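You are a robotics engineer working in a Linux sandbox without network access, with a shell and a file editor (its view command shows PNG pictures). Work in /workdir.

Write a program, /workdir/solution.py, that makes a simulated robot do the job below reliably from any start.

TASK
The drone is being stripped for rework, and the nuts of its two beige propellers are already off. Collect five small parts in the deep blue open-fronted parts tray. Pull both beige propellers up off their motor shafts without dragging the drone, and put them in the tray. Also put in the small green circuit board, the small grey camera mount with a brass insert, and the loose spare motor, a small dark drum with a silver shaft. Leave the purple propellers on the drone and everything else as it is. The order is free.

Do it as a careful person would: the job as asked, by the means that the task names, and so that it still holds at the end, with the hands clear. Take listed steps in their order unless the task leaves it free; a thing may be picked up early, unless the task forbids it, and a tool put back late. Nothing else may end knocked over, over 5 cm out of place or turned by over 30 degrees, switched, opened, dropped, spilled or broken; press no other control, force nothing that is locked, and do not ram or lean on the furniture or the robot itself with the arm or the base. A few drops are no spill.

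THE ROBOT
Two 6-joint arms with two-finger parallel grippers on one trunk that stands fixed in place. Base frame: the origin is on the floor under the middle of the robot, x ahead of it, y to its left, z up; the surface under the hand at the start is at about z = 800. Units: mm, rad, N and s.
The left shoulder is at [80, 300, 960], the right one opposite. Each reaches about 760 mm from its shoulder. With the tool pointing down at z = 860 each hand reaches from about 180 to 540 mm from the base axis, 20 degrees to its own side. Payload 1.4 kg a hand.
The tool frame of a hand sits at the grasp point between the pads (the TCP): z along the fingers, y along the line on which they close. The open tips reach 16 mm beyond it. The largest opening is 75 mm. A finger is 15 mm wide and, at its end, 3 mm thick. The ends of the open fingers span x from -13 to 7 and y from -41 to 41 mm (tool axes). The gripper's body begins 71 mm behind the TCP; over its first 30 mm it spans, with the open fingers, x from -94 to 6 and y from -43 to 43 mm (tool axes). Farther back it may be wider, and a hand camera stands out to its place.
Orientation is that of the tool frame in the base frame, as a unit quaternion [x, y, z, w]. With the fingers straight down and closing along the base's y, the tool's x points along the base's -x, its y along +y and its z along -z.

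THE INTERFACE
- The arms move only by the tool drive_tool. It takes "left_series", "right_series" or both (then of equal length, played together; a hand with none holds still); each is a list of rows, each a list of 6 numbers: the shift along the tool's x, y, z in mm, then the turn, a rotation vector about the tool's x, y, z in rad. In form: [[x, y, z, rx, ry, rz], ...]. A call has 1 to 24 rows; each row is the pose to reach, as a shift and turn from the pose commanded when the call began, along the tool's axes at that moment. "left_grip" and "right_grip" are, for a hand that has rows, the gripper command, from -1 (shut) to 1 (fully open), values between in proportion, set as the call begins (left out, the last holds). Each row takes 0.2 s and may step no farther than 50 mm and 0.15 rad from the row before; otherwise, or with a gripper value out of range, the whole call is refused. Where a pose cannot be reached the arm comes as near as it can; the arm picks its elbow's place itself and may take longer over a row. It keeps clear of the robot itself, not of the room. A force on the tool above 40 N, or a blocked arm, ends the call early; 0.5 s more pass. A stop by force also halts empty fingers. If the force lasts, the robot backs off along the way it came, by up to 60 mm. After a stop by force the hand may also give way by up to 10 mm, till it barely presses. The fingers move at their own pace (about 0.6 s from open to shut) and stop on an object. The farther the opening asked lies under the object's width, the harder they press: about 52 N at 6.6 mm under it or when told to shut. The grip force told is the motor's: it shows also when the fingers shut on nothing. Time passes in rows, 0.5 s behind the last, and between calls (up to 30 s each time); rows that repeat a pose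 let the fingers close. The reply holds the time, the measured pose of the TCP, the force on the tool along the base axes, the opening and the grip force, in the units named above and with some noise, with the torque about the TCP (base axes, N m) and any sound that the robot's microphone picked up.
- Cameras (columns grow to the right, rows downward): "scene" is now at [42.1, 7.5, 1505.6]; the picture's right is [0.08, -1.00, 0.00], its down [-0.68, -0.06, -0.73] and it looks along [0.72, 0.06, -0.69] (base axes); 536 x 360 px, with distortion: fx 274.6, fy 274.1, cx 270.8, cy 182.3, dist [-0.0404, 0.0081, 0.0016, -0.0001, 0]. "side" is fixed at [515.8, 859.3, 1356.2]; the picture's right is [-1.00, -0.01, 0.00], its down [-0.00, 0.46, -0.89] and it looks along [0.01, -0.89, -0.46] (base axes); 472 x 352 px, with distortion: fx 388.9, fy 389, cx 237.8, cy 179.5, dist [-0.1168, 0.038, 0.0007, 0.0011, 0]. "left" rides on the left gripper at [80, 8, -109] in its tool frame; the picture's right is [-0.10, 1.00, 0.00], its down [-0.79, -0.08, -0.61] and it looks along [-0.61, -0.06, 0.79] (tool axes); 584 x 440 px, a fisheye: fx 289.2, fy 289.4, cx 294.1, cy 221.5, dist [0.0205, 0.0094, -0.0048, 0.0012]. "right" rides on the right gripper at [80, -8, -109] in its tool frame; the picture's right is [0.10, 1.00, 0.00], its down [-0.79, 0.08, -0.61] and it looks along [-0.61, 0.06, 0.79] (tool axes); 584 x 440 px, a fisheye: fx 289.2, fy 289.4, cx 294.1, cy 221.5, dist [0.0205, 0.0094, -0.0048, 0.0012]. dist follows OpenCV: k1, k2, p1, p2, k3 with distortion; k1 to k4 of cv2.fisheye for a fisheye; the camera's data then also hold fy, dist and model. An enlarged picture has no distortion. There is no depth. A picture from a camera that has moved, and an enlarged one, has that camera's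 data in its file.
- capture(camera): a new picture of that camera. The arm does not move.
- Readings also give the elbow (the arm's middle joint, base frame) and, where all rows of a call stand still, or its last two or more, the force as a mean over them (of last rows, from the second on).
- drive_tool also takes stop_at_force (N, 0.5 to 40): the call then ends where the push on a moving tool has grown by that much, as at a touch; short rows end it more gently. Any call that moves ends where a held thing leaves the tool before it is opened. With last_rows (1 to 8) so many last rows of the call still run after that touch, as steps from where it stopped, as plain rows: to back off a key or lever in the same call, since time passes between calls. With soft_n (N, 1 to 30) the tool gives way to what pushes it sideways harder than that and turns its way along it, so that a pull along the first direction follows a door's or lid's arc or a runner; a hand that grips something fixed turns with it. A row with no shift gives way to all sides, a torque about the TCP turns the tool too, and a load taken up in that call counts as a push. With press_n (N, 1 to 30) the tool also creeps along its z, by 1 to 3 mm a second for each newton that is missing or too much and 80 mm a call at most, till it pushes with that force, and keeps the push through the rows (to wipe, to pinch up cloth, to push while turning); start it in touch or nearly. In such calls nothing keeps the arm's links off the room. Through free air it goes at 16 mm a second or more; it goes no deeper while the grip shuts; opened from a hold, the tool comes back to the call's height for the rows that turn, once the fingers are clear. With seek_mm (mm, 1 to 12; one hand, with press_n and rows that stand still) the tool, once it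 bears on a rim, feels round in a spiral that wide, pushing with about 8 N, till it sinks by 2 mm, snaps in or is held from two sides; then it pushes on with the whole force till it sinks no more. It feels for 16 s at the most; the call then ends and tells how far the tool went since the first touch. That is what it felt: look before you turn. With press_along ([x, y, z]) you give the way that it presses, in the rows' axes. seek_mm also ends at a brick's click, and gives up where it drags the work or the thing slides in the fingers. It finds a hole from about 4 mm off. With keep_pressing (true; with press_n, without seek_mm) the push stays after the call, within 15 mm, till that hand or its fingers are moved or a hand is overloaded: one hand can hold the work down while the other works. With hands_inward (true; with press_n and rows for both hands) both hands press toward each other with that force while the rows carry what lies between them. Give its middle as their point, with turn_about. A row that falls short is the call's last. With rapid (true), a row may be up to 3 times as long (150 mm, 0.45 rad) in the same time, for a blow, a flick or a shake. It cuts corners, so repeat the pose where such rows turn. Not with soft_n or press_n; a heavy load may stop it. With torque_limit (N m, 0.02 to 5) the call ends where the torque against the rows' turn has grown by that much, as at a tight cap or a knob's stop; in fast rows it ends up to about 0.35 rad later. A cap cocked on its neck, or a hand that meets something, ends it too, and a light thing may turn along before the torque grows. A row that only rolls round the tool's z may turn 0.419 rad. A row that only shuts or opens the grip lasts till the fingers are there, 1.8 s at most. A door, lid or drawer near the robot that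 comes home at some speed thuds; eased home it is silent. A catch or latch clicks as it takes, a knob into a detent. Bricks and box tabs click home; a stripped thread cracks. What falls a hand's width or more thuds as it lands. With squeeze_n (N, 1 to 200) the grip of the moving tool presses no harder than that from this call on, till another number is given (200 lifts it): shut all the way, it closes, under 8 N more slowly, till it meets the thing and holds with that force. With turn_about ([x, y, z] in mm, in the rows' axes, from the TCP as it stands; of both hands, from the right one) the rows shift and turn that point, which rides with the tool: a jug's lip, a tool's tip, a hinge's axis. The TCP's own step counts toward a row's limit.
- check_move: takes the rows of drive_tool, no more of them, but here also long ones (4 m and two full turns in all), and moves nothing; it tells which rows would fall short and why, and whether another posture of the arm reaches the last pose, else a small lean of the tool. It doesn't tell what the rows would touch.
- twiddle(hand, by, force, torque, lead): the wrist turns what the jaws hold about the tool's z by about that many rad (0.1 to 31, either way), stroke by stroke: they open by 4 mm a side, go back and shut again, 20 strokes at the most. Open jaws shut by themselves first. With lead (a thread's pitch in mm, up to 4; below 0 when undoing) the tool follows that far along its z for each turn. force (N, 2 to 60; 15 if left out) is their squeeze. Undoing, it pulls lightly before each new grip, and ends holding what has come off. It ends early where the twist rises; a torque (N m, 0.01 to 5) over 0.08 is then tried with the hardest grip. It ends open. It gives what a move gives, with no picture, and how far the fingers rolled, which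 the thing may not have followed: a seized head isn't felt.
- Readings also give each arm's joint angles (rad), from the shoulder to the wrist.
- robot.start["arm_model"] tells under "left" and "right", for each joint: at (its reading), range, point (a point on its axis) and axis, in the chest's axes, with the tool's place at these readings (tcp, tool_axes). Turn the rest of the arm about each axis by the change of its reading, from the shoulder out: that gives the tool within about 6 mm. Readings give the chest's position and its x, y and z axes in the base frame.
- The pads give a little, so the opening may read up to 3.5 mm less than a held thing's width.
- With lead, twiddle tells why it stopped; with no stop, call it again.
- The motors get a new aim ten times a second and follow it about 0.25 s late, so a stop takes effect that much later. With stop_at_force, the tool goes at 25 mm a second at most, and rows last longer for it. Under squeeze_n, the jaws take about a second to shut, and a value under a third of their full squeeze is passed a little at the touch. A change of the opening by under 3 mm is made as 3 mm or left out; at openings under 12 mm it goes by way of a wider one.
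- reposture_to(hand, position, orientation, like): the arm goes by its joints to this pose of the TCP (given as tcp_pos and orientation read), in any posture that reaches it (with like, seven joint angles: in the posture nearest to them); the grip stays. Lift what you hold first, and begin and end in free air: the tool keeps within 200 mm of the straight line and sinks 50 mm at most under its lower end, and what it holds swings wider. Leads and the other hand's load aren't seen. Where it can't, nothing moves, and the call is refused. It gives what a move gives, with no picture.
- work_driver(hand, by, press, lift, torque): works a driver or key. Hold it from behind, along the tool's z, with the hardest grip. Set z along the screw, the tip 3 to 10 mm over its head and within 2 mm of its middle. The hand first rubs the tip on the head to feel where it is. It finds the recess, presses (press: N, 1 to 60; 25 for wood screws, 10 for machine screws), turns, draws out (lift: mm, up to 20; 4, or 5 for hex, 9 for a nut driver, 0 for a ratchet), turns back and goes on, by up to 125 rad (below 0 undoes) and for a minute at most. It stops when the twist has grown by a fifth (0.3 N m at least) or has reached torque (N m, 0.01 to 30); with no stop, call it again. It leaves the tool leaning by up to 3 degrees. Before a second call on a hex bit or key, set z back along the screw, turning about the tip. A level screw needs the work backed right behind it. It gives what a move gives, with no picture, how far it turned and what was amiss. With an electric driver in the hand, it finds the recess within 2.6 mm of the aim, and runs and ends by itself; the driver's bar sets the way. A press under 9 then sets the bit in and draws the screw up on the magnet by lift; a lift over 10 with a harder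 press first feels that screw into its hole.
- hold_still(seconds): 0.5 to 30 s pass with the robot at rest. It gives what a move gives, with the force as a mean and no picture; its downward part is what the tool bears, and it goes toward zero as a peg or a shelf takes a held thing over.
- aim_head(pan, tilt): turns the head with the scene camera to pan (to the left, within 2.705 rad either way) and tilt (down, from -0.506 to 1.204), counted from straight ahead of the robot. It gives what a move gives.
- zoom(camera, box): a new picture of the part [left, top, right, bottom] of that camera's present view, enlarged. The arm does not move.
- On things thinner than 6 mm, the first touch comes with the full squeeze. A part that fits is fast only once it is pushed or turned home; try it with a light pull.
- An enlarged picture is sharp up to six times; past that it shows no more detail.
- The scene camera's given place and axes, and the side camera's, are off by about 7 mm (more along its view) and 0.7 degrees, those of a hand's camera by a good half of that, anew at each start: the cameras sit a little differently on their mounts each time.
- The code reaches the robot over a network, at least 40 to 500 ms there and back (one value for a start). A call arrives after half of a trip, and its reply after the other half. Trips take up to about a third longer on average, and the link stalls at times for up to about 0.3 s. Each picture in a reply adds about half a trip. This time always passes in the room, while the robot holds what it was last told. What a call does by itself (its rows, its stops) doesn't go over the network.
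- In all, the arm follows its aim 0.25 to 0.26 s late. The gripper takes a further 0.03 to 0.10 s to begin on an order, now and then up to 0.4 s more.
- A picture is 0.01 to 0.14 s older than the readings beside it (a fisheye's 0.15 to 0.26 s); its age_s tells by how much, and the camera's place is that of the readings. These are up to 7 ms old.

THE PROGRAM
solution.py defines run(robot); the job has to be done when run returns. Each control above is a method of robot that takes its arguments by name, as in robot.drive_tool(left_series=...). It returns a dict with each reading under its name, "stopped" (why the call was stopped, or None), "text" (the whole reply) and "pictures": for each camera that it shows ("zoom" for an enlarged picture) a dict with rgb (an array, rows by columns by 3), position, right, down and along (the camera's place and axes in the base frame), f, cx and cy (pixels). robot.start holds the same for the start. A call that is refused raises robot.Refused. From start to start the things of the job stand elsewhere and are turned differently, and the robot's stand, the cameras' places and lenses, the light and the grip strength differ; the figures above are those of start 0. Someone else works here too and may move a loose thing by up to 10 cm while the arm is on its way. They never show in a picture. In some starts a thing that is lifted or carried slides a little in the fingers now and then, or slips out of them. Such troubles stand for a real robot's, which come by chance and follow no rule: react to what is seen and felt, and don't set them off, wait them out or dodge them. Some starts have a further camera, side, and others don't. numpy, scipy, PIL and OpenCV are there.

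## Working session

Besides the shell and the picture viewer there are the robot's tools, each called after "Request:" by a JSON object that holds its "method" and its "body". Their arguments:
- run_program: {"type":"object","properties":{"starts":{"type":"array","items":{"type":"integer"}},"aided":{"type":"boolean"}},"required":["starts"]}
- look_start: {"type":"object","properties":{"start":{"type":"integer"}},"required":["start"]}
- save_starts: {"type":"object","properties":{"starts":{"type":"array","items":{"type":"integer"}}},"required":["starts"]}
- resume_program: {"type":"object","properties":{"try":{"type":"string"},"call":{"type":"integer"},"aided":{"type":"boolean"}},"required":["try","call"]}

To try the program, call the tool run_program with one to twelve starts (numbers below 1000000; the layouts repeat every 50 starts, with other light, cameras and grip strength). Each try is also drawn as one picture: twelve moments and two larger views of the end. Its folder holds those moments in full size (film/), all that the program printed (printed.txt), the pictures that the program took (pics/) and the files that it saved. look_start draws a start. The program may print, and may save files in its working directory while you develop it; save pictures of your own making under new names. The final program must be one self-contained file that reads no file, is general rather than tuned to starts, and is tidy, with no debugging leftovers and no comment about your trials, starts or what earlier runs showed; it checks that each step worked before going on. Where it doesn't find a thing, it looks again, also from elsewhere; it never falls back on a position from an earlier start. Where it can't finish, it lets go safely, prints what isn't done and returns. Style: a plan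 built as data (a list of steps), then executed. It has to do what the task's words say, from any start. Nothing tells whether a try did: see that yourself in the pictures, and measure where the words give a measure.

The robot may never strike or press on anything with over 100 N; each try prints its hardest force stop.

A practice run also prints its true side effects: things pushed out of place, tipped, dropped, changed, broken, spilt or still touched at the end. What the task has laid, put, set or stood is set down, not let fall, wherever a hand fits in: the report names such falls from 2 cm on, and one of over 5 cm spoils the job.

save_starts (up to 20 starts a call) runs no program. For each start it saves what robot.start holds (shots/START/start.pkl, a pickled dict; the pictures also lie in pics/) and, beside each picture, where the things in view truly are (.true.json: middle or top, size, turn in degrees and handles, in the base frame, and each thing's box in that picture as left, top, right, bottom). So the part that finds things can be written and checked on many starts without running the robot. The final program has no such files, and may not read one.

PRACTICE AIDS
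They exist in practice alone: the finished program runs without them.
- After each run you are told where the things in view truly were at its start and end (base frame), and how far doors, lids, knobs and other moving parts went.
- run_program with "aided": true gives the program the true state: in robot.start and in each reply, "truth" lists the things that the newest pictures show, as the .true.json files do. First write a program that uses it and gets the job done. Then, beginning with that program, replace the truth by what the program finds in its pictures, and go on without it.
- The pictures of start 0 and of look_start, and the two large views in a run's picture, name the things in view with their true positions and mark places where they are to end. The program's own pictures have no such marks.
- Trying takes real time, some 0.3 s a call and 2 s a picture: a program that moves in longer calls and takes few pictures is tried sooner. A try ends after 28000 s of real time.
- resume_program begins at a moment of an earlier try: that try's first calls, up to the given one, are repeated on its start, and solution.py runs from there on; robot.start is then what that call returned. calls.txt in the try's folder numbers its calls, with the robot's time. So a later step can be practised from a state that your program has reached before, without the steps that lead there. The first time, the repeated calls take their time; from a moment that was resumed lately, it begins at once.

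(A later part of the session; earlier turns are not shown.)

```bash
cd /workdir; ls; wc -l src/*.py; cat src/10_base.py src/20_arm.py
```

```text
dev
pics
runs
shots
solution.py
src
src_handover
src_v1
src_v2
src_v3
src_v4
start0
view
  359 src/10_base.py
  218 src/20_arm.py
  209 src/30_see.py
  139 src/40_room.py
  236 src/50_grasp.py
  212 src/60_job.py
  288 src/70_skills.py
   78 src/80_plan.py
 1739 total
"""Collect two beige propellers, a circuit board, a camera mount and a spare motor in the blue tray.

All places are kept in the frame of the head camera's map of the bench. A hand camera's picture is
matched against that map to tell where the hand truly is, since the motors' readings are off.
Units are mm, rad and N.
"""
import collections
import contextlib
import copy
import functools
import itertools
import re
from dataclasses import dataclass, replace

import cv2
import numpy as np
from scipy.optimize import least_squares, minimize
from scipy.spatial.distance import cdist
from scipy.spatial.transform import Rotation

BENCH, FELT, FELT_SPECKLE = 800.0, 805.0, 0.035
UP = np.array([0.0, 0.0, 1.0])
FULL_OPENING = 75.0
WORK_AREA = (200, 900), (-500, 700)
rad = np.radians


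class Trouble(Exception):
    """A step did not work; the plan may look again and retry it."""


# ---------------------------------------------------------------- geometry

def unit(v):
    return np.asarray(v, float) / np.linalg.norm(v)


def heading(angle):
    return np.array([np.cos(angle), np.sin(angle), 0.0])


def wrap(angle, period=2 * np.pi):
    return (angle + period / 2) % period - period / 2


def turn(vector):
    return cv2.Rodrigues(np.asarray(vector, float))[0]


def turn_of(matrix):
    return Rotation.from_matrix(matrix).as_rotvec()


def tool_axes(yaw, lean=0.0, side_lean=0.0):
    """Fingers down with the camera behind them, leaning toward yaw and then to the side."""
    return turn(yaw * UP) @ turn([0, -lean, 0]) @ turn([side_lean, 0, 0]) @ np.diag([-1.0, 1.0, -1.0])


@dataclass
class Pose:
    p: np.ndarray
    R: np.ndarray

    @property
    def yaw(self):
        return np.arctan2(self.R[1, 0], self.R[0, 0])

    def __matmul__(self, other):
        return Pose(self.p + self.R @ other.p, self.R @ other.R)

    def inverse(self):
        return Pose(-self.R.T @ self.p, self.R.T)

    def carry(self, points):
        return np.asarray(points, float) @ self.R.T + self.p

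    def local(self, points):
        return (np.asarray(points, float) - self.p) @ self.R

    def hits(self, rays, z):
        """Where rays, given along the pose's own axes, meet a level."""
        rays = rays @ self.R.T
        return self.p + rays * ((z - self.p[2]) / rays[..., 2:])

    def shifted(self, shift):
        return Pose(self.p + shift, self.R)

    def nudged(self, twist):
        """Shifted and turned (about its own origin) along the base axes."""
        return Pose(self.p + twist[:3], turn(twist[3:]) @ self.R)

    def twist_to(self, other):
        return np.r_[other.p - self.p, turn_of(other.R @ self.R.T)]

    def line_to(self, other, step=40.0, angle=0.12):
        twist = self.twist_to(other)
        count = int(max(1, np.ceil(np.linalg.norm(twist[:3]) / step), np.ceil(np.linalg.norm(twist[3:]) / angle)))
        return [self.nudged(twist * (i + 1) / count) for i in range(count)]


def thinned(start, poses, step=36.0, angle=0.12):
    """Rows that follow a path, each as long as a row may well be."""
    fine = [pose for a, b in zip([start] + poses, poses) for pose in a.line_to(b, step / 5, angle / 5)]
    rows = [start]
    for pose, following in zip(fine, fine[1:]):
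        twist = rows[-1].twist_to(following)
        if np.linalg.norm(twist[:3]) > step or np.linalg.norm(twist[3:]) > angle:
            rows.append(pose)
    return rows[1:] + [fine[-1]]


# ---------------------------------------------------------------- pictures

class View:
    """A picture with its lens and its camera's pose."""

    def __init__(self, picture):
        self.rgb = np.asarray(picture["rgb"])
        self.height, self.width = self.rgb.shape[:2]
        u, _, vt = np.linalg.svd(np.array([picture["right"], picture["down"], picture["along"]], float).T)
        self.pose = Pose(np.array(picture["position"], float), u @ vt)
        self.focal = np.array([picture["f"], picture.get("fy", picture["f"])])
        self.middle = np.array([picture["cx"], picture["cy"]])
        self.dist = np.array(picture.get("dist", np.zeros(5)), float)
        self.fisheye = picture.get("model") == "fisheye"
        self.usable = np.ones((self.height, self.width), bool)
        if self.fisheye:
            rows, columns = np.mgrid[:self.height, :self.width]
            self.usable = np.hypot(columns - self.middle[0], rows - self.middle[1]) < 1.08 * self.focal[0]

    def placed(self, pose):
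        view = copy.copy(self)
        view.pose = pose
        return view

    def reduced(self, width):
        view, scale = copy.copy(self), width / self.width
        view.rgb = cv2.resize(self.rgb, None, fx=scale, fy=scale, interpolation=cv2.INTER_AREA)
        view.height, view.width = view.rgb.shape[:2]
        view.usable = cv2.resize(self.usable.astype(np.float32), (view.width, view.height), interpolation=cv2.INTER_AREA) > 0.99
        view.focal, view.middle = self.focal * scale, (self.middle + 0.5) * scale - 0.5
        return view

    def _fisheye_gain(self, angle):
        k, a2 = self.dist, np.minimum(angle * angle, 2.5)
        return 1 + a2 * (k[0] + a2 * (k[1] + a2 * (k[2] + a2 * k[3])))

    def _project(self, local):
        x, y, z, k = local[..., 0], local[..., 1], local[..., 2], self.dist
        if self.fisheye:
            r = np.maximum(np.hypot(x, y), 1e-9)
            angle = np.arctan2(r, z)
            gain = angle * self._fisheye_gain(angle) / r
            a, b = x * gain, y * gain
        else:
            z = np.maximum(z, 1e-3)
            x, y = x / z, y / z
            r2 = np.minimum(x * x + y * y, 4.0)
            gain = 1 + r2 * (k[0] + r2 * (k[1] + r2 * k[4]))
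            a = x * gain + 2 * k[2] * x * y + k[3] * (r2 + 2 * x * x)
            b = y * gain + k[2] * (r2 + 2 * y * y) + 2 * k[3] * x * y
        return np.stack([a, b], -1) * self.focal + self.middle

    def pixels(self, points):
        return self._project(self.pose.local(points))

    def local_rays(self, pixels):
        m = (np.asarray(pixels, float) - self.middle) / self.focal
        if self.fisheye:
            angle = r = np.maximum(np.linalg.norm(m, axis=-1, keepdims=True), 1e-9)
            for _ in range(6):
                angle = r / self._fisheye_gain(angle)
            return np.concatenate([m / r * np.sin(angle), np.cos(angle)], -1)
        rays = np.concatenate([m, np.ones_like(m[..., :1])], -1)
        for _ in range(6):
            rays[..., :2] += (pixels - self._project(rays)) / self.focal
        return rays / np.linalg.norm(rays, axis=-1, keepdims=True)

    def on_level(self, pixels, z):
        return self.pose.hits(self.local_rays(pixels), z)

    def sample(self, image, points):
        """The image's values where a 2D array of points shows, and which of them are in sight."""
        uv = np.clip(self.pixels(points), -10, 5000).astype(np.float32)
        seen = cv2.remap(self.usable.astype(np.float32), uv[..., 0], uv[..., 1], cv2.INTER_LINEAR) > 0.99
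        return cv2.remap(image.astype(np.float32), uv[..., 0], uv[..., 1], cv2.INTER_LINEAR), seen


def level_grid(x_range, y_range, z, cell):
    x, y = np.meshgrid(np.arange(*x_range, cell), np.arange(*y_range, cell), indexing="ij")
    return np.stack([x, y, np.full_like(x, z)], -1).astype(float)


def blur(image, sigma):
    return cv2.GaussianBlur(image.astype(np.float32), (0, 0), sigma)


def top_view(rgb, grid, eye):
    """Colours over a level grid, as the picture of a camera at eye that looks straight down."""
    cell, corner = grid[1, 0, 0] - grid[0, 0, 0], grid[-1, -1]
    return View({"rgb": np.clip(rgb, 0, 255).astype(np.uint8)[::-1, ::-1].copy(), "position": eye,
                 "right": [0, -1, 0], "down": [-1, 0, 0], "along": [0, 0, -1], "f": (eye[2] - corner[2]) / cell,
                 "cx": (corner[1] - eye[1]) / cell, "cy": (corner[0] - eye[0]) / cell})


class Head:
    """The head camera. It stays as it is aimed, so that all its pictures share one frame."""

    CELL = 0.8

    def __init__(self, robot, pan, tilt):
        self.robot = robot
        robot.aim_head(pan=pan, tilt=tilt)
        self.twist = np.zeros(6)
        self.wide = self.capture()

    def mend(self, twist):
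        self.twist = twist
        self.wide = self.capture()

    def _view(self, picture):
        view = View(picture)
        return view.placed(view.pose.nudged(self.twist))

    def capture(self):
        return self._view(self.robot.capture(camera="scene")["pictures"]["scene"])

    def zoom(self, points):
        """An enlarged picture that takes in these points."""
        size = np.array([self.wide.width, self.wide.height], float)
        pixels = np.clip(self.wide.pixels(points).reshape(-1, 2), 0, size)
        half = size / 2 * np.clip((np.ptp(pixels, axis=0) / size).max(), 1 / 6, 1)
        middle = np.clip((pixels.min(0) + pixels.max(0)) / 2, half, size - half)
        reply = self.robot.zoom(camera="scene", box=np.r_[middle - half, middle + half].tolist())
        return self._view(reply["pictures"]["zoom"])

    def survey(self):
        """Enlarged pictures of the whole bench, joined to one as if the camera looked straight down."""
        wide = self.wide = self.capture()
        grid = level_grid(*WORK_AREA, BENCH, self.CELL)
        rough, _ = wide.sample(wide.rgb, grid)
        total, weights = np.zeros_like(rough), np.zeros(grid.shape[:2], np.float32)
        for tile in (tile for band in np.array_split(grid, 2) for tile in np.array_split(band, 4, axis=1)):
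            view = self.zoom(tile[::10, ::10])
            rgb, seen = view.sample(view.rgb, grid)
            weight = np.minimum(cv2.distanceTransform(seen.astype(np.uint8), cv2.DIST_L2, 3), 40) ** 2
            gain = (rough[seen].mean(0) + 1) / (rgb[seen].mean(0) + 1) if seen.any() else 1
            total += rgb * gain * weight[..., None]
            weights += weight
        return top_view((total + 1e-3 * rough) / (weights[..., None] + 1e-3), grid, wide.pose.p)


@dataclass
class Fix:
    """A camera's pose, the information matrix of its fit, and the matched rays and bench points."""
    pose: Pose
    information: np.ndarray
    rays: np.ndarray
    points: np.ndarray


def true_seat(eye, fixes, ends, length):
    """The twist that mends the head camera's height and tilt, from hand-camera fixes and a known length."""
    def misfit(x):
        mended = eye.nudged(np.r_[0, 0, x[:3], 0])
        a, b = mended.hits(eye.local(ends), ends[0][2])
        misses = [(fix.pose.nudged(twist).hits(fix.rays, fix.points[:, 2:])
                   - mended.hits(eye.local(fix.points), fix.points[:, 2:]))[:, :2].ravel()
                  for fix, twist in zip(fixes, x[3:].reshape(-1, 6))]
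        return np.concatenate([[20 * (np.linalg.norm(a - b) - length), x[0] / 15, x[1] / 0.012, x[2] / 0.012]] + misses)

    scale = [1, 0.002, 0.002] + [1, 1, 1, 0.005, 0.005, 0.005] * len(fixes)
    return np.r_[0, 0, least_squares(misfit, np.zeros(len(scale)), x_scale=scale).x[:3], 0]


class BenchMap:
    """The bench top's mottling seen from straight above; tells where a hand camera really is."""

    CELL, PATCH = 1.5, 14

    def __init__(self, survey):
        self.grid = level_grid(*WORK_AREA, BENCH, self.CELL)
        light = np.log(survey.rgb.mean(-1) + 12)
        speckle, _ = survey.sample(blur(abs(blur(light, 1.0) - blur(light, 3.0)), 6.0), self.grid)
        self.grid[speckle > FELT_SPECKLE, 2] = FELT
        self.texture, self.known = self._flatten(survey)

    def _flatten(self, view, window=np.s_[:, :]):
        grid = self.grid[window]
        grey, seen = view.sample(blur(np.log(view.rgb.mean(-1) + 12), 0.7), grid)
        blue, _ = view.sample(blueness(view.rgb), grid)
        seen &= blue < 0.1
        fine, coarse = (blur(grey * seen, s) / (blur(seen, s) + 1e-6) for s in (1.0, 6.0))
        return (np.tanh((fine - coarse) / 0.08) * seen).astype(np.float32), seen

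    def _matches(self, view, reach):
        """Bench points as the view places them, and where the map has the same patches."""
        h, height = self.PATCH, view.pose.p[2] - BENCH
        near = np.linalg.norm(self.grid[..., :2] - view.pose.p[:2], axis=-1) < 3.2 * height + 60
        if height < 15 or not near.any():
            return np.zeros((0, 3)), np.zeros((0, 3))
        rows, columns = np.flatnonzero(near.any(1)), np.flatnonzero(near.any(0))
        window = np.s_[rows[0]:rows[-1] + 1, columns[0]:columns[-1] + 1]
        texture, seen = self._flatten(view, window)
        grid, padded = self.grid[window], np.pad(self.texture[window], reach)
        whole = cv2.erode((seen & (self.known & near)[window]).astype(np.uint8), np.ones((2 * h + 1, 2 * h + 1)),
                          borderValue=0)
        stride = int(np.clip(np.sqrt(whole.sum() / 500), 5, 16))
        here, there = [], []
        for i, j in np.argwhere(whole[::stride, ::stride]) * stride:
            score = cv2.matchTemplate(padded[i - h:i + h + 2 * reach + 1, j - h:j + h + 2 * reach + 1],
                                      texture[i - h:i + h + 1, j - h:j + h + 1], cv2.TM_CCOEFF_NORMED)
            _, best, _, (b, a) = cv2.minMaxLoc(score)
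            if best > 0.55 and 0 < a < 2 * reach and 0 < b < 2 * reach:
                shift = [a + peak_offset(score[a - 1:a + 2, b]) - reach, b + peak_offset(score[a, b - 1:b + 2]) - reach, 0]
                here.append(grid[i, j])
                there.append(grid[i, j] + self.CELL * np.array(shift))
        return np.array(here), np.array(there)

    def locate(self, view, reach=28):
        """Where the camera truly is, or None."""
        guess, twist = view.pose, np.zeros(6)
        for reach, tolerance in ((reach, 4.0), (6, 2.0), (3, 1.2)):
            here, there = self._matches(view, reach)
            if len(here) < 25:
                return None
            _, agree = cv2.findHomography(here[:, :2], there[:, :2], cv2.RANSAC, tolerance)
            agree = agree.ravel() > 0
            if agree.sum() < 20:
                return None
            rays, there = view.local_rays(view.pixels(here[agree])), there[agree]

            def misfit(twist):
                return np.r_[(guess.nudged(twist).hits(rays, there[:, 2:]) - there)[:, :2].ravel(), twist[:3] / 15, twist[3:] / 0.1]

            fit = least_squares(misfit, twist, loss="soft_l1", f_scale=0.7, x_scale=[1, 1, 1, 0.01, 0.01, 0.01])
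            twist = fit.x
            view = view.placed(guess.nudged(twist))
        if agree.sum() < 0.25 * len(agree) or np.linalg.norm(twist[:3]) > 45 or np.linalg.norm(twist[3:]) > 0.2:
            return None
        return Fix(view.pose, fit.jac.T @ fit.jac / 4.0, rays, there)


def peak_offset(three):
    return 0.5 * (three[0] - three[2]) / min(three[0] - 2 * three[1] + three[2], -1e-6)


def blueness(rgb):
    """1 on the tray and the work mat, which can both be moved."""
    r, _, b = np.moveaxis(blur(rgb, 1.5), -1, 0)
    return ((b - r > 0.4 * b) & (b - r > 20)).astype(np.float32)


def tray_colour(rgb):
    """1 where a pixel has the tray's deep blue, as opposed to the work mat's sky blue."""
    r, g, b = np.moveaxis(blur(rgb, 0.7), -1, 0)
    return ((b - r > 0.27 * b) & (b - r > 12) & (g - r < 0.44 * (b - r)) & (g - r > 0.02 * (b - r))).astype(np.float32)


# ---------------------------------------------------------------- the arms

UPPER_ARM, FOREARM, WRIST_LINK, ELBOW_BEND = 264.0, 252.24, 74.0, 0.2402
WRIST_TO_TCP = np.array([44.0, 0.0, 166.3])
JOINT_LOW = np.array([-2.4, -1.45, 0.62, -1.49, -1.45, -2.0])
JOINT_HIGH = np.array([2.4, 2.0, 2.95, 1.49, 1.45, 2.0])
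FINGER_CORNER = np.array([6.5, 0.0, 15.5])
FRICTION_LAG, SHOULDER_LAG = np.array([3, 7, 6, 5, 4, 3]) / 1000, np.array([0, 7.5, 0, 0, 0, 0]) / 1000


class Arm:
    """One arm. Poses are true ones, in the map's frame, unless their name says 'read'."""

    def __init__(self, robot, side):
        self.robot, self.side = robot, side
        self.sign = 1.0 if side == "left" else -1.0
        self.root = np.array(robot.start["chest position"]) + [60.0, 300.0 * self.sign, 0.0]
        self.reply = robot.start
        self.commanded = self.read_pose()
        self.camera = self.commanded.inverse() @ View(robot.start["pictures"][side]).pose
        # Joint offsets (6) and the map's shift and turn (6), tracked by a Kalman filter.
        self.errors = np.zeros(12)
        self.covariance = np.diag(np.r_[rad([1.0, 1.0, 1.5, 3.0, 3.0, 3.0]), [10.0] * 3, [0.01] * 3] ** 2)
        self.sag = np.zeros(6)
        self.partner, self.located, self.pops, self.mishaps = None, False, 0, []

    # -- kinematics

    def links(self, q):
        """The tool's pose, and a point and the direction of each joint's axis."""
        R, p = np.eye(3), self.root.copy()
        points, axes = [], []
        offsets = ([0, 0, 0], [20, 0, 0], [0, 0, UPPER_ARM], [-60, 0, 245], [0, 0, WRIST_LINK], [0, 0, 0])
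        for angle, offset, axis in zip(q, offsets, np.eye(3)[[2, 1, 1, 1, 0, 2]]):
            p = p + R @ offset
            points.append(p)
            axes.append(R @ axis)
            R = R @ turn(axis * angle)
        return Pose(p + R @ WRIST_TO_TCP, R), np.array(points), np.array(axes)

    def joints(self, read):
        """Joint angles for a read pose; the elbow's goes below its limit where the pose is too far."""
        wrist = read.p - read.R @ WRIST_TO_TCP - self.root
        yaw = np.arctan2(wrist[1], wrist[0])
        m = turn(-yaw * UP) @ read.R
        pitch = wrap(np.arctan2(m[0, 2], m[2, 2]) - np.pi * 0.75) + np.pi * 0.75
        r = np.hypot(wrist[0], wrist[1]) - 20 - WRIST_LINK * np.sin(pitch)
        z = wrist[2] - WRIST_LINK * np.cos(pitch)
        bend = np.arccos(np.clip((r * r + z * z - UPPER_ARM ** 2 - FOREARM ** 2) / (2 * UPPER_ARM * FOREARM), -1, 1))
        shoulder = np.arctan2(r, z) - np.arctan2(FOREARM * np.sin(bend), UPPER_ARM + FOREARM * np.cos(bend))
        elbow = bend + ELBOW_BEND
        return np.array([yaw, shoulder, elbow, pitch - shoulder - elbow,
                         -np.arcsin(np.clip(m[1, 2], -1, 1)), np.arctan2(m[1, 0], m[1, 1])])

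    def _error_matrix(self, read):
        _, points, axes = self.links(self.joints(read))
        return np.hstack([np.vstack([np.cross(axes, read.p - points).T, axes.T]), np.eye(6)])

    def as_true(self, read):
        return read.nudged(self._error_matrix(read) @ self.errors)

    def as_read(self, pose):
        read = pose
        for _ in range(3):
            read = pose.nudged(-self._error_matrix(read) @ self.errors)
        return read

    def slack(self, read):
        """How far the nearest joint is from its limit; below zero the pose is out of reach."""
        q = self.joints(read)
        return min((q - JOINT_LOW).min(), (JOINT_HIGH - q).min())

    def doubt(self, pose):
        """A penalty for each time that the hand failed at about this pose."""
        twists = (pose.twist_to(other) for other in self.mishaps)
        return sum(6 for twist in twists if np.linalg.norm(twist[:3]) < 20 and np.linalg.norm(twist[3:]) < rad(10))

    # -- readings

    def read_pose(self):
        return Pose(np.array(self.reply[self.side + "_tcp_pos"]),
                    Rotation.from_quat(self.reply[self.side + "_orientation"]).as_matrix())

    def pose(self):
        return self.as_true(self.read_pose())

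    def opening(self):
        return self.reply[self.side + "_gripper_width"]

    # -- moving

    def drive(self, reads, opening=None, **options):
        """Run through read poses, skipping one or two that are out of reach; raises Trouble at a refusal or a stop."""
        if opening is not None:
            options[self.side + "_grip"] = float(np.clip(2 * opening / FULL_OPENING - 1, -1, 1))
        shorts = 0
        while reads:
            steps = [self.commanded.inverse() @ read for read in reads[:24]]
            options[self.side + "_series"] = [np.r_[s.p, turn_of(s.R)].tolist() for s in steps]
            try:
                self.reply = self.partner.reply = self.robot.drive_tool(**options)
            except self.robot.Refused as refusal:
                raise Trouble(f"a move was refused: {refusal}") from None
            self.pops += "pop" in str(self.reply.get("heard"))
            short = re.search(r"out of reach[^\n]*?row (\d+)", self.reply["text"])
            done = int(short[1]) if short else len(steps)
            self.commanded = self.read_pose() if short or self.reply["stopped"] else reads[done - 1]
            shorts += bool(short)
            if self.reply["stopped"] or shorts > 2:
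                raise Trouble(self.reply["stopped"] or f"the {self.side} arm cannot go that way")
            reads = reads[done:]
            if short and reads:
                reads = self.commanded.line_to(reads[0]) + reads[1:]

    def push_by(self, shift, step=4.0):
        """Shift the aim, keeping whatever lead it has over the soft joints."""
        self.drive(self.commanded.line_to(self.commanded.shifted(shift), step))

    def glide(self, reads, step=14.0, touching=False):
        """Pass through read poses in straight lines, aiming ahead of each joint by what friction makes it trail."""
        if not reads:
            raise Trouble(f"the {self.side} hand cannot reach that far")
        path, rows = [self.read_pose()], [self.commanded]
        for read in reads:
            path += path[-1].line_to(read, step, max(0.08, step / 320))
        q = np.array([self.joints(read) for read in path])
        lags = (FRICTION_LAG + SHOULDER_LAG * q[1:, 1:2].clip(0)) * np.tanh(np.diff(q, axis=0) / 0.0015)
        for aim in np.clip(q[1:] + self.sag + lags, JOINT_LOW, JOINT_HIGH):
            rows += rows[-1].line_to(self.links(aim)[0], 48.0, 0.145)
        self.drive(rows[1:])
        miss = np.linalg.norm(self.read_pose().p - reads[-1].p)
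        dbg("glide", self.side, len(rows) - 1, touching, self.read_pose().p - reads[-1].p, (q[-1] - self.joints(self.read_pose())) * 1e3, self.sag * 1e3)  # dev
        if not touching and miss > 25:
            raise Trouble(f"something holds the {self.side} hand back")
        if not touching and miss < 8:
            self.sag = np.clip(self.sag + 0.3 * (q[-1] - self.joints(self.read_pose())), -0.02, 0.02)

    def settle(self, pose, within=2.0):
        """Bring the hand to rest at the pose; gives how far off it stays."""
        for _ in range(3):
            if np.linalg.norm(self.pose().p - pose.p) > within:
                self.glide([self.as_read(pose)], 6.0)
        return np.linalg.norm(self.pose().p - pose.p)

    def lean_on(self, pose, depth):
        """Lower the hand slowly toward a depth under the pose, so that it rests lightly on what is there."""
        self.glide([self.as_read(pose.shifted(-depth * UP))], 4.0, touching=True)

    def relax(self):
        """Take the push off a hand that rests on something, or it would slide as soon as the fingers move."""
        self.drive(self.commanded.line_to(self.links(self.joints(self.read_pose()) + self.sag)[0].shifted(-1.5 * UP)))

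    def grip(self, opening, squeeze=200.0, rows=5):
        with contextlib.suppress(Trouble):
            self.drive([self.commanded] * rows, opening, squeeze_n=float(squeeze))
        return self.opening()

    # -- the hand camera

    def look(self, load=None):
        return self.own_view(self.robot.capture(camera=self.side)["pictures"][self.side], load)

    def own_view(self, picture, load=None):
        """A picture of this hand's camera, placed where the hand is, with the hand and its load masked."""
        view = View(picture)
        own, half = view.placed(self.camera), self.opening() / 2
        finger = [(x, y, z) for x, z, thick in ((8, 17, 3), (-6, 17, 3), (8, -12, 9), (8, -58, 34), (8, -73, 34), (-97, -58, 34))
                  for y in (half - 1, half + thick)]
        body = [(x, y, z) for x, z in ((9, -62), (9, -95), (-15, -150), (-97, -62)) for y in (-46, 0, 46)]
        mask = np.zeros(view.usable.shape, np.uint8)
        for points in (np.array(finger), np.array(finger) * [1, -1, 1], body):
            cv2.fillConvexPoly(mask, cv2.convexHull(own.pixels(points).astype(np.int32)), 1)
        for pixel in () if load is None else own.pixels(load[:, :3]).astype(int):
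            cv2.circle(mask, pixel.tolist(), 14, 1, -1)
        view.usable = view.usable & (cv2.dilate(mask, np.ones((7, 7))) == 0)
        return view.placed(self.pose() @ self.camera)

    def calibrate_camera(self):
        """Find the camera's true seat on the hand from the open fingertips, dark before a light wall."""
        view = View(self.robot.capture(camera=self.side)["pictures"][self.side])
        self.camera = self.read_pose().inverse() @ view.pose
        own, rays = view.placed(self.camera), []
        half = self.opening() / 2 + 1.9
        for side in (-1, 1):
            u, v = own.pixels(FINGER_CORNER + [0, side * half, 0]).astype(int)
            patch = cv2.resize(view.rgb[v - 30:v + 40, u - 35:u + 35].max(-1), None, fx=4, fy=4,
                               interpolation=cv2.INTER_CUBIC)
            light, dark = np.percentile(patch, [70, 2])
            _, labels, stats, _ = cv2.connectedComponentsWithStats((patch < 0.55 * light + 0.45 * dark).astype(np.uint8))
            finger = np.bincount(labels[-1], minlength=2)[1:].argmax() + 1
            if light < 1.8 * dark or len(stats) < 2 or not 8 < stats[finger, cv2.CC_STAT_TOP] < 230:
                return False
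            rows, columns = np.nonzero(labels == finger)
            tip = np.array([columns[rows <= rows.min() + 3].mean(), rows.min()])
            rays.append(self.camera.R @ own.local_rays((tip + 0.5) / 4 - 0.5 + [u - 35, v - 30]))
        ranges = np.linalg.lstsq(np.array([-rays[0], rays[1]]).T, [0, 2 * half, 0], rcond=None)[0]
        left, right = rays[0] * ranges[0], rays[1] * ranges[1]
        seat = FINGER_CORNER - (left + right) / 2
        if np.linalg.norm(right - left - [0, 2 * half, 0]) > 3.5 or np.linalg.norm(seat - self.camera.p) > 24:
            return False
        self.camera = Pose(seat, self.camera.R)
        return True

    def correct(self, fix):
        """Take in a measured pose of the hand camera."""
        read, seen = self.read_pose(), fix.pose @ self.camera.inverse()
        lever = np.eye(6)
        lever[:3, 3:] = np.cross(np.eye(3), seen.p - fix.pose.p).T
        noise = lever @ np.linalg.inv(fix.information) @ lever.T
        noise += np.diag(np.r_[[0.01 * max(seen.p[2] - BENCH, 30)] * 3, [0.003] * 3] ** 2)
        self.covariance += np.diag(np.r_[[0.002] * 3, [0.006] * 3, [1.0] * 3, [0.002] * 3] ** 2)
        H = self._error_matrix(read)
        gain = self.covariance @ H.T @ np.linalg.inv(H @ self.covariance @ H.T + noise)
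        self.errors += gain @ (read.twist_to(seen) - H @ self.errors)
        self.covariance -= gain @ H @ self.covariance
        self.located = True
```

```bash
cd /workdir; cat src/30_see.py
```

```text
# ---------------------------------------------------------------- finding things

BLADE_LENGTH, BLADE_PITCH, HUB_HEIGHT = 65.0, rad(22), 7.0
MOUNTED_LEVEL, BELL_LEVEL, MOTOR_SPACING = BENCH + 42.0, BENCH + 38.0, 181.0
BENCH_EDGE = -375.0
DRUM_RADIUS, DRUM_HEIGHT = 14.0, 19.0
TRAY_LENGTH, TRAY_WIDTH, TRAY_HEIGHT, TRAY_FRONT, TRAY_FLOOR = 235.0, 146.0, 125.0, 64.0, 4.0
THIRDS = np.arange(3) * 2 * np.pi / 3
RING = np.array([heading(a) for a in rad(np.arange(0, 360, 10))])


@dataclass
class Thing:
    """Something seen. Its x axis runs along its long side, or along a blade; p is on what it rests on."""
    kind: str
    p: np.ndarray
    yaw: float = 0.0
    score: float = 0.0

    @property
    def pose(self):
        return Pose(self.p, turn(self.yaw * UP))


def around(point, radius):
    return (point[0] - radius, point[0] + radius), (point[1] - radius, point[1] + radius)


def peaks(score, least, apart):
    """Local maxima of a score picture, the best first."""
    tops = np.argwhere((score >= cv2.dilate(score, np.ones((apart, apart)))) & (score > least))
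    return sorted(map(tuple, tops), key=lambda at: -score[at])


def disc(radius):
    return cv2.getStructuringElement(cv2.MORPH_ELLIPSE, (2 * radius + 1, 2 * radius + 1))


def rectangles(mask, seen, grid, least_area):
    """Middle, heading of the long side, both sides' lengths and the filled share of each blob wholly in sight."""
    cell = grid[1, 0, 0] - grid[0, 0, 0]
    hidden = cv2.dilate(np.pad(~seen[1:-1, 1:-1], 1, constant_values=True).astype(np.uint8), disc(1)) > 0
    for contour in cv2.findContours(mask.astype(np.uint8), cv2.RETR_EXTERNAL, cv2.CHAIN_APPROX_NONE)[0]:
        columns, rows = contour[:, 0].T
        area = cv2.contourArea(contour) * cell ** 2
        if area > least_area and not hidden[rows, columns].any():
            middle, sides, angle = cv2.minAreaRect(grid[rows, columns, :2].astype(np.float32))
            yield (np.r_[middle, BENCH], rad(angle + 90 * (sides[0] < sides[1])),
                   np.sort(sides)[::-1] + cell, area / np.prod(sides))


def find_boards(view, area):
    grid = level_grid(*area, BENCH + 1.5, 0.8)
    rgb, seen = view.sample(view.rgb, grid)
    r, g, b = np.moveaxis(blur(rgb, 0.7), -1, 0)
    green = (g > 1.15 * r + 4) & (g > 1.1 * b + 3)
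    mask = cv2.morphologyEx((green & seen).astype(np.uint8), cv2.MORPH_CLOSE, disc(6))
    return [Thing("board", middle, yaw, filled - abs(sides - 36).sum() / 20)
            for middle, yaw, sides, filled in rectangles(mask, seen, grid, 700) if abs(sides - 36).max() < 7]


def find_mounts(view, area):
    """Pale grey plates of the mount's size; one that shows a brass insert scores higher."""
    grid = level_grid(*area, BENCH + 2.5, 0.8)
    rgb, seen = view.sample(view.rgb, grid)
    rgb = blur(rgb, 0.7)
    pale = np.log(rgb.min(-1) + 10)
    brass = (rgb[..., 0] > 1.45 * rgb[..., 2] + 12) & (rgb[..., 1] > 1.15 * rgb[..., 2] + 6)
    grey = seen & ((rgb.min(-1) > 0.72 * rgb.max(-1)) | brass)
    found = []
    for level in np.log([140, 110, 85, 65, 50]):
        mask = cv2.morphologyEx((grey & ((pale > level) | brass)).astype(np.uint8), cv2.MORPH_OPEN, disc(3))
        for middle, yaw, sides, filled in rectangles(cv2.morphologyEx(mask, cv2.MORPH_CLOSE, disc(3)), seen, grid, 900):
            if abs(sides - [45, 33]).max() < 6 and filled > 0.78:
                i, j = np.round((middle - grid[0, 0])[:2] / 0.8).astype(int)
                insert = brass[max(i - 28, 0):i + 29, max(j - 28, 0):j + 29].sum()
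                found.append(Thing("mount", middle, yaw, filled - abs(sides - [44.5, 32.5]).sum() / 15 + (8 < insert < 200)))
    return distinct(found, 20)


def distinct(things, apart):
    kept = []
    for thing in sorted(things, key=lambda t: -t.score):
        if all(np.linalg.norm(thing.p - other.p) > apart for other in kept):
            kept.append(thing)
    return kept


def find_motors(view, area, level=BENCH + DRUM_HEIGHT):
    """Upright motors: a round spoked top at that level over a dark drum, with a bright shaft."""
    grid = level_grid(*area, level, 1.0)
    light, red = np.log(view.rgb.mean(-1) + 10), np.log(view.rgb[..., 0] + 10.0)
    flat, seen = view.sample(light, grid)
    inner, outer = (np.pad(disc(r), 18 - r).astype(np.float32) for r in (13, 18))
    rough = cv2.filter2D(flat, -1, inner / inner.sum() - (outer - inner) / (outer - inner).sum())
    rough[cv2.erode(seen.astype(np.uint8), disc(16)) == 0] = 0
    shifts, found = level_grid((-6, 6.1), (-6, 6.1), 0, 0.5).reshape(-1, 1, 3), []
    for at in peaks(rough, 0.2, 15)[:60]:
        rim, outside = (view.sample(light, grid[at] + shifts + radius * RING)[0] for radius in (13.0, 15.3))
        edge = np.clip(rim - outside, -0.3, 0.9).mean(1)
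        top = grid[at] + shifts[edge.argmax(), 0]
        facing = RING[RING @ unit((view.pose.p - top) * [1, 1, 0]) > 0.55]
        drum = np.median(view.sample(red, top + DRUM_RADIUS * facing - UP * np.arange(5.0, 13)[:, None, None])[0])
        dark = min(drum, np.median(outside[edge.argmax()]))
        spokes = view.sample(light, top + RING * np.arange(6.0, 11)[:, None, None])[0]
        colour = view.sample(view.rgb, top + RING * np.arange(6.0, 14)[:, None, None])[0].mean((0, 1))
        shaft = view.sample(light, top + 1.5 * RING[::6] + UP * np.arange(7.0, 13)[:, None, None])[0].max(1).mean()
        score = min(edge.max() / 0.45, (spokes.mean() - dark) / 0.5, spokes.std() / 0.27, (shaft - dark) / 0.8)
        if score > 0.7 and colour.min() > 0.72 * colour.max():
            found.append(Thing("motor", top - UP * DRUM_HEIGHT, 0.0, score))
    return distinct(found, 20)


def paleness(view):
    return np.log(view.rgb[..., :2].min(-1) + 25.0)


def fit_propeller(view, centre, yaw):
    """Refine a propeller's hub and heading from the middle lines of its blades; or None."""
    pale, across, radii = paleness(view), np.arange(-13, 13.1, 0.5), np.arange(24.0, 57, 2)
    for _ in range(3):
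        rows, misses = [], []
        for angle in yaw + THIRDS:
            along, side = heading(angle), heading(angle + np.pi / 2)
            strip, _ = view.sample(pale, centre + radii[:, None, None] * along + across[None, :, None] * side)
            for radius, line in zip(radii, strip):
                top = 18 + line[18:-18].argmax()
                floors = np.percentile(line[:top], 15), np.percentile(line[top:], 15)
                low, high = (np.flatnonzero(line < (line[top] + floor) / 2) for floor in floors)
                if line[top] - max(floors) > 0.12 and (low < top).any() and (high > top).any():
                    rows.append([side[0], side[1], radius])
                    misses.append((across[low[low < top].max()] + across[high[high > top].min()]) / 2)
        if len(rows) < 25:
            return None
        rows, misses = np.array(rows), np.array(misses)
        fit = least_squares(lambda s: np.r_[rows @ s - misses, 0.2 * s[:2]], np.zeros(3), loss="soft_l1", f_scale=0.5)
        centre, yaw = centre + [fit.x[0], fit.x[1], 0], yaw + fit.x[2]
    return (centre, yaw) if (abs(fit.fun[:-2]) < 1.5).sum() >= 28 else None


def find_propellers(view, area, level=BENCH + HUB_HEIGHT / 2):
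    """Beige three-bladed propellers lying flat at that level."""
    cell = 1.5
    grid = level_grid(*area, level, cell)
    pale, _ = view.sample(paleness(view), grid)
    offsets = level_grid((-60, 61), (-60, 61), 0, cell)
    angles = rad(np.arange(0, 360, 5))
    blades = []
    for angle in angles:
        along, across = offsets @ heading(angle), offsets @ heading(angle + np.pi / 2)
        strips = [((along > 22) & (along < 58) & (abs(across - at) < 2.2)).astype(np.float32) for at in (0, -13, 13)]
        middle, left, right = (cv2.filter2D(pale, -1, strip / strip.sum()) for strip in strips)
        blades.append(middle - np.maximum(left, right))
    scores = np.reshape(blades, (3, -1) + pale.shape).min(0)
    best, found = scores.max(0), []
    for at in peaks(best, 0.15, 21)[:12]:
        fit = fit_propeller(view, grid[at], angles[scores[:, at[0], at[1]].argmax()])
        if fit is not None:
            lines = fit[0] + np.array([heading(fit[1] + a) for a in THIRDS])[:, None] * np.arange(14.0, 40, 2)[:, None]
            r, g, b = np.median(view.sample(view.rgb, lines)[0], axis=1).T
            if ((0.82 * r < g) & (g < 1.3 * r) & (b < 1.25 * g)).all():
                found.append(Thing("propeller", fit[0] - UP * HUB_HEIGHT / 2, fit[1], best[at]))
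    return distinct(found, 25)


def tray_faces():
    """The tray's floor and walls; its x axis points to the low front."""
    x, y = TRAY_LENGTH / 2, TRAY_WIDTH / 2
    walls = (((x, y), (-x, y), TRAY_HEIGHT), ((x, -y), (-x, -y), TRAY_HEIGHT), ((-x, y), (-x, -y), TRAY_HEIGHT),
             ((x, y), (x, -y), TRAY_FRONT), ((x, y), (x, y - 11), TRAY_HEIGHT), ((x, -y), (x, 11 - y), TRAY_HEIGHT))
    return np.array([[(x, y, 0), (-x, y, 0), (-x, -y, 0), (x, -y, 0)]] +
                    [[(*a, 0), (*b, 0), (*b, top), (*a, top)] for a, b, top in walls], float)


def tray_outline(view, tray):
    """1 where the tray shows in a picture without distortion, or with little."""
    drawn = np.zeros((2 * view.height, 2 * view.width), np.uint8)
    for face in view.pixels(tray.pose.carry(tray_faces())):
        cv2.fillConvexPoly(drawn, np.round((np.clip(face, -2e3, 4e3) * 2 + 0.5) * 16).astype(np.int32), 255, shift=4)
    return cv2.resize(drawn, (view.width, view.height), interpolation=cv2.INTER_AREA) / np.float32(255)


def fit_tray(view, blue, start):
    """Move a tray about till its outline best covers the blue; the score is the share of pixels that agree."""
    def tray_at(x):
        return Thing("tray", np.array([x[0], x[1], BENCH]), x[2] / 100)

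    first = np.r_[start.p[:2], start.yaw * 100]
    fit = minimize(lambda x: abs(tray_outline(view, tray_at(x)) - blue).sum() / (blue.sum() + 1), first, method="Nelder-Mead",
                   options=dict(initial_simplex=np.vstack([first, first + 10 * np.eye(3)]), xatol=0.2, fatol=1e-3))
    return replace(tray_at(fit.x), score=1 - fit.fun)


def find_tray(view):
    """The tray, from its deep blue in a picture that shows all of it; or None."""
    view = view.reduced(450)
    blue = cv2.morphologyEx(tray_colour(view.rgb), cv2.MORPH_OPEN, disc(1))
    contours = cv2.findContours(blue.astype(np.uint8), cv2.RETR_EXTERNAL, cv2.CHAIN_APPROX_NONE)[0]
    if not contours:
        return None
    blue = cv2.drawContours(np.zeros_like(blue), [max(contours, key=cv2.contourArea)], -1, 1, cv2.FILLED)
    middle = view.on_level(np.argwhere(blue).mean(0)[::-1], BENCH + TRAY_HEIGHT / 2) - UP * TRAY_HEIGHT / 2
    starts = sorted((Thing("tray", middle, yaw) for yaw in rad(np.arange(0, 180, 15))),
                    key=lambda tray: abs(tray_outline(view, tray) - blue).sum())[:2]
    tray = max((fit_tray(view, blue, replace(start, yaw=start.yaw + half)) for start in starts for half in (0, np.pi)),
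               key=lambda tray: tray.score)
    return tray if tray.score > 0.85 else None
```

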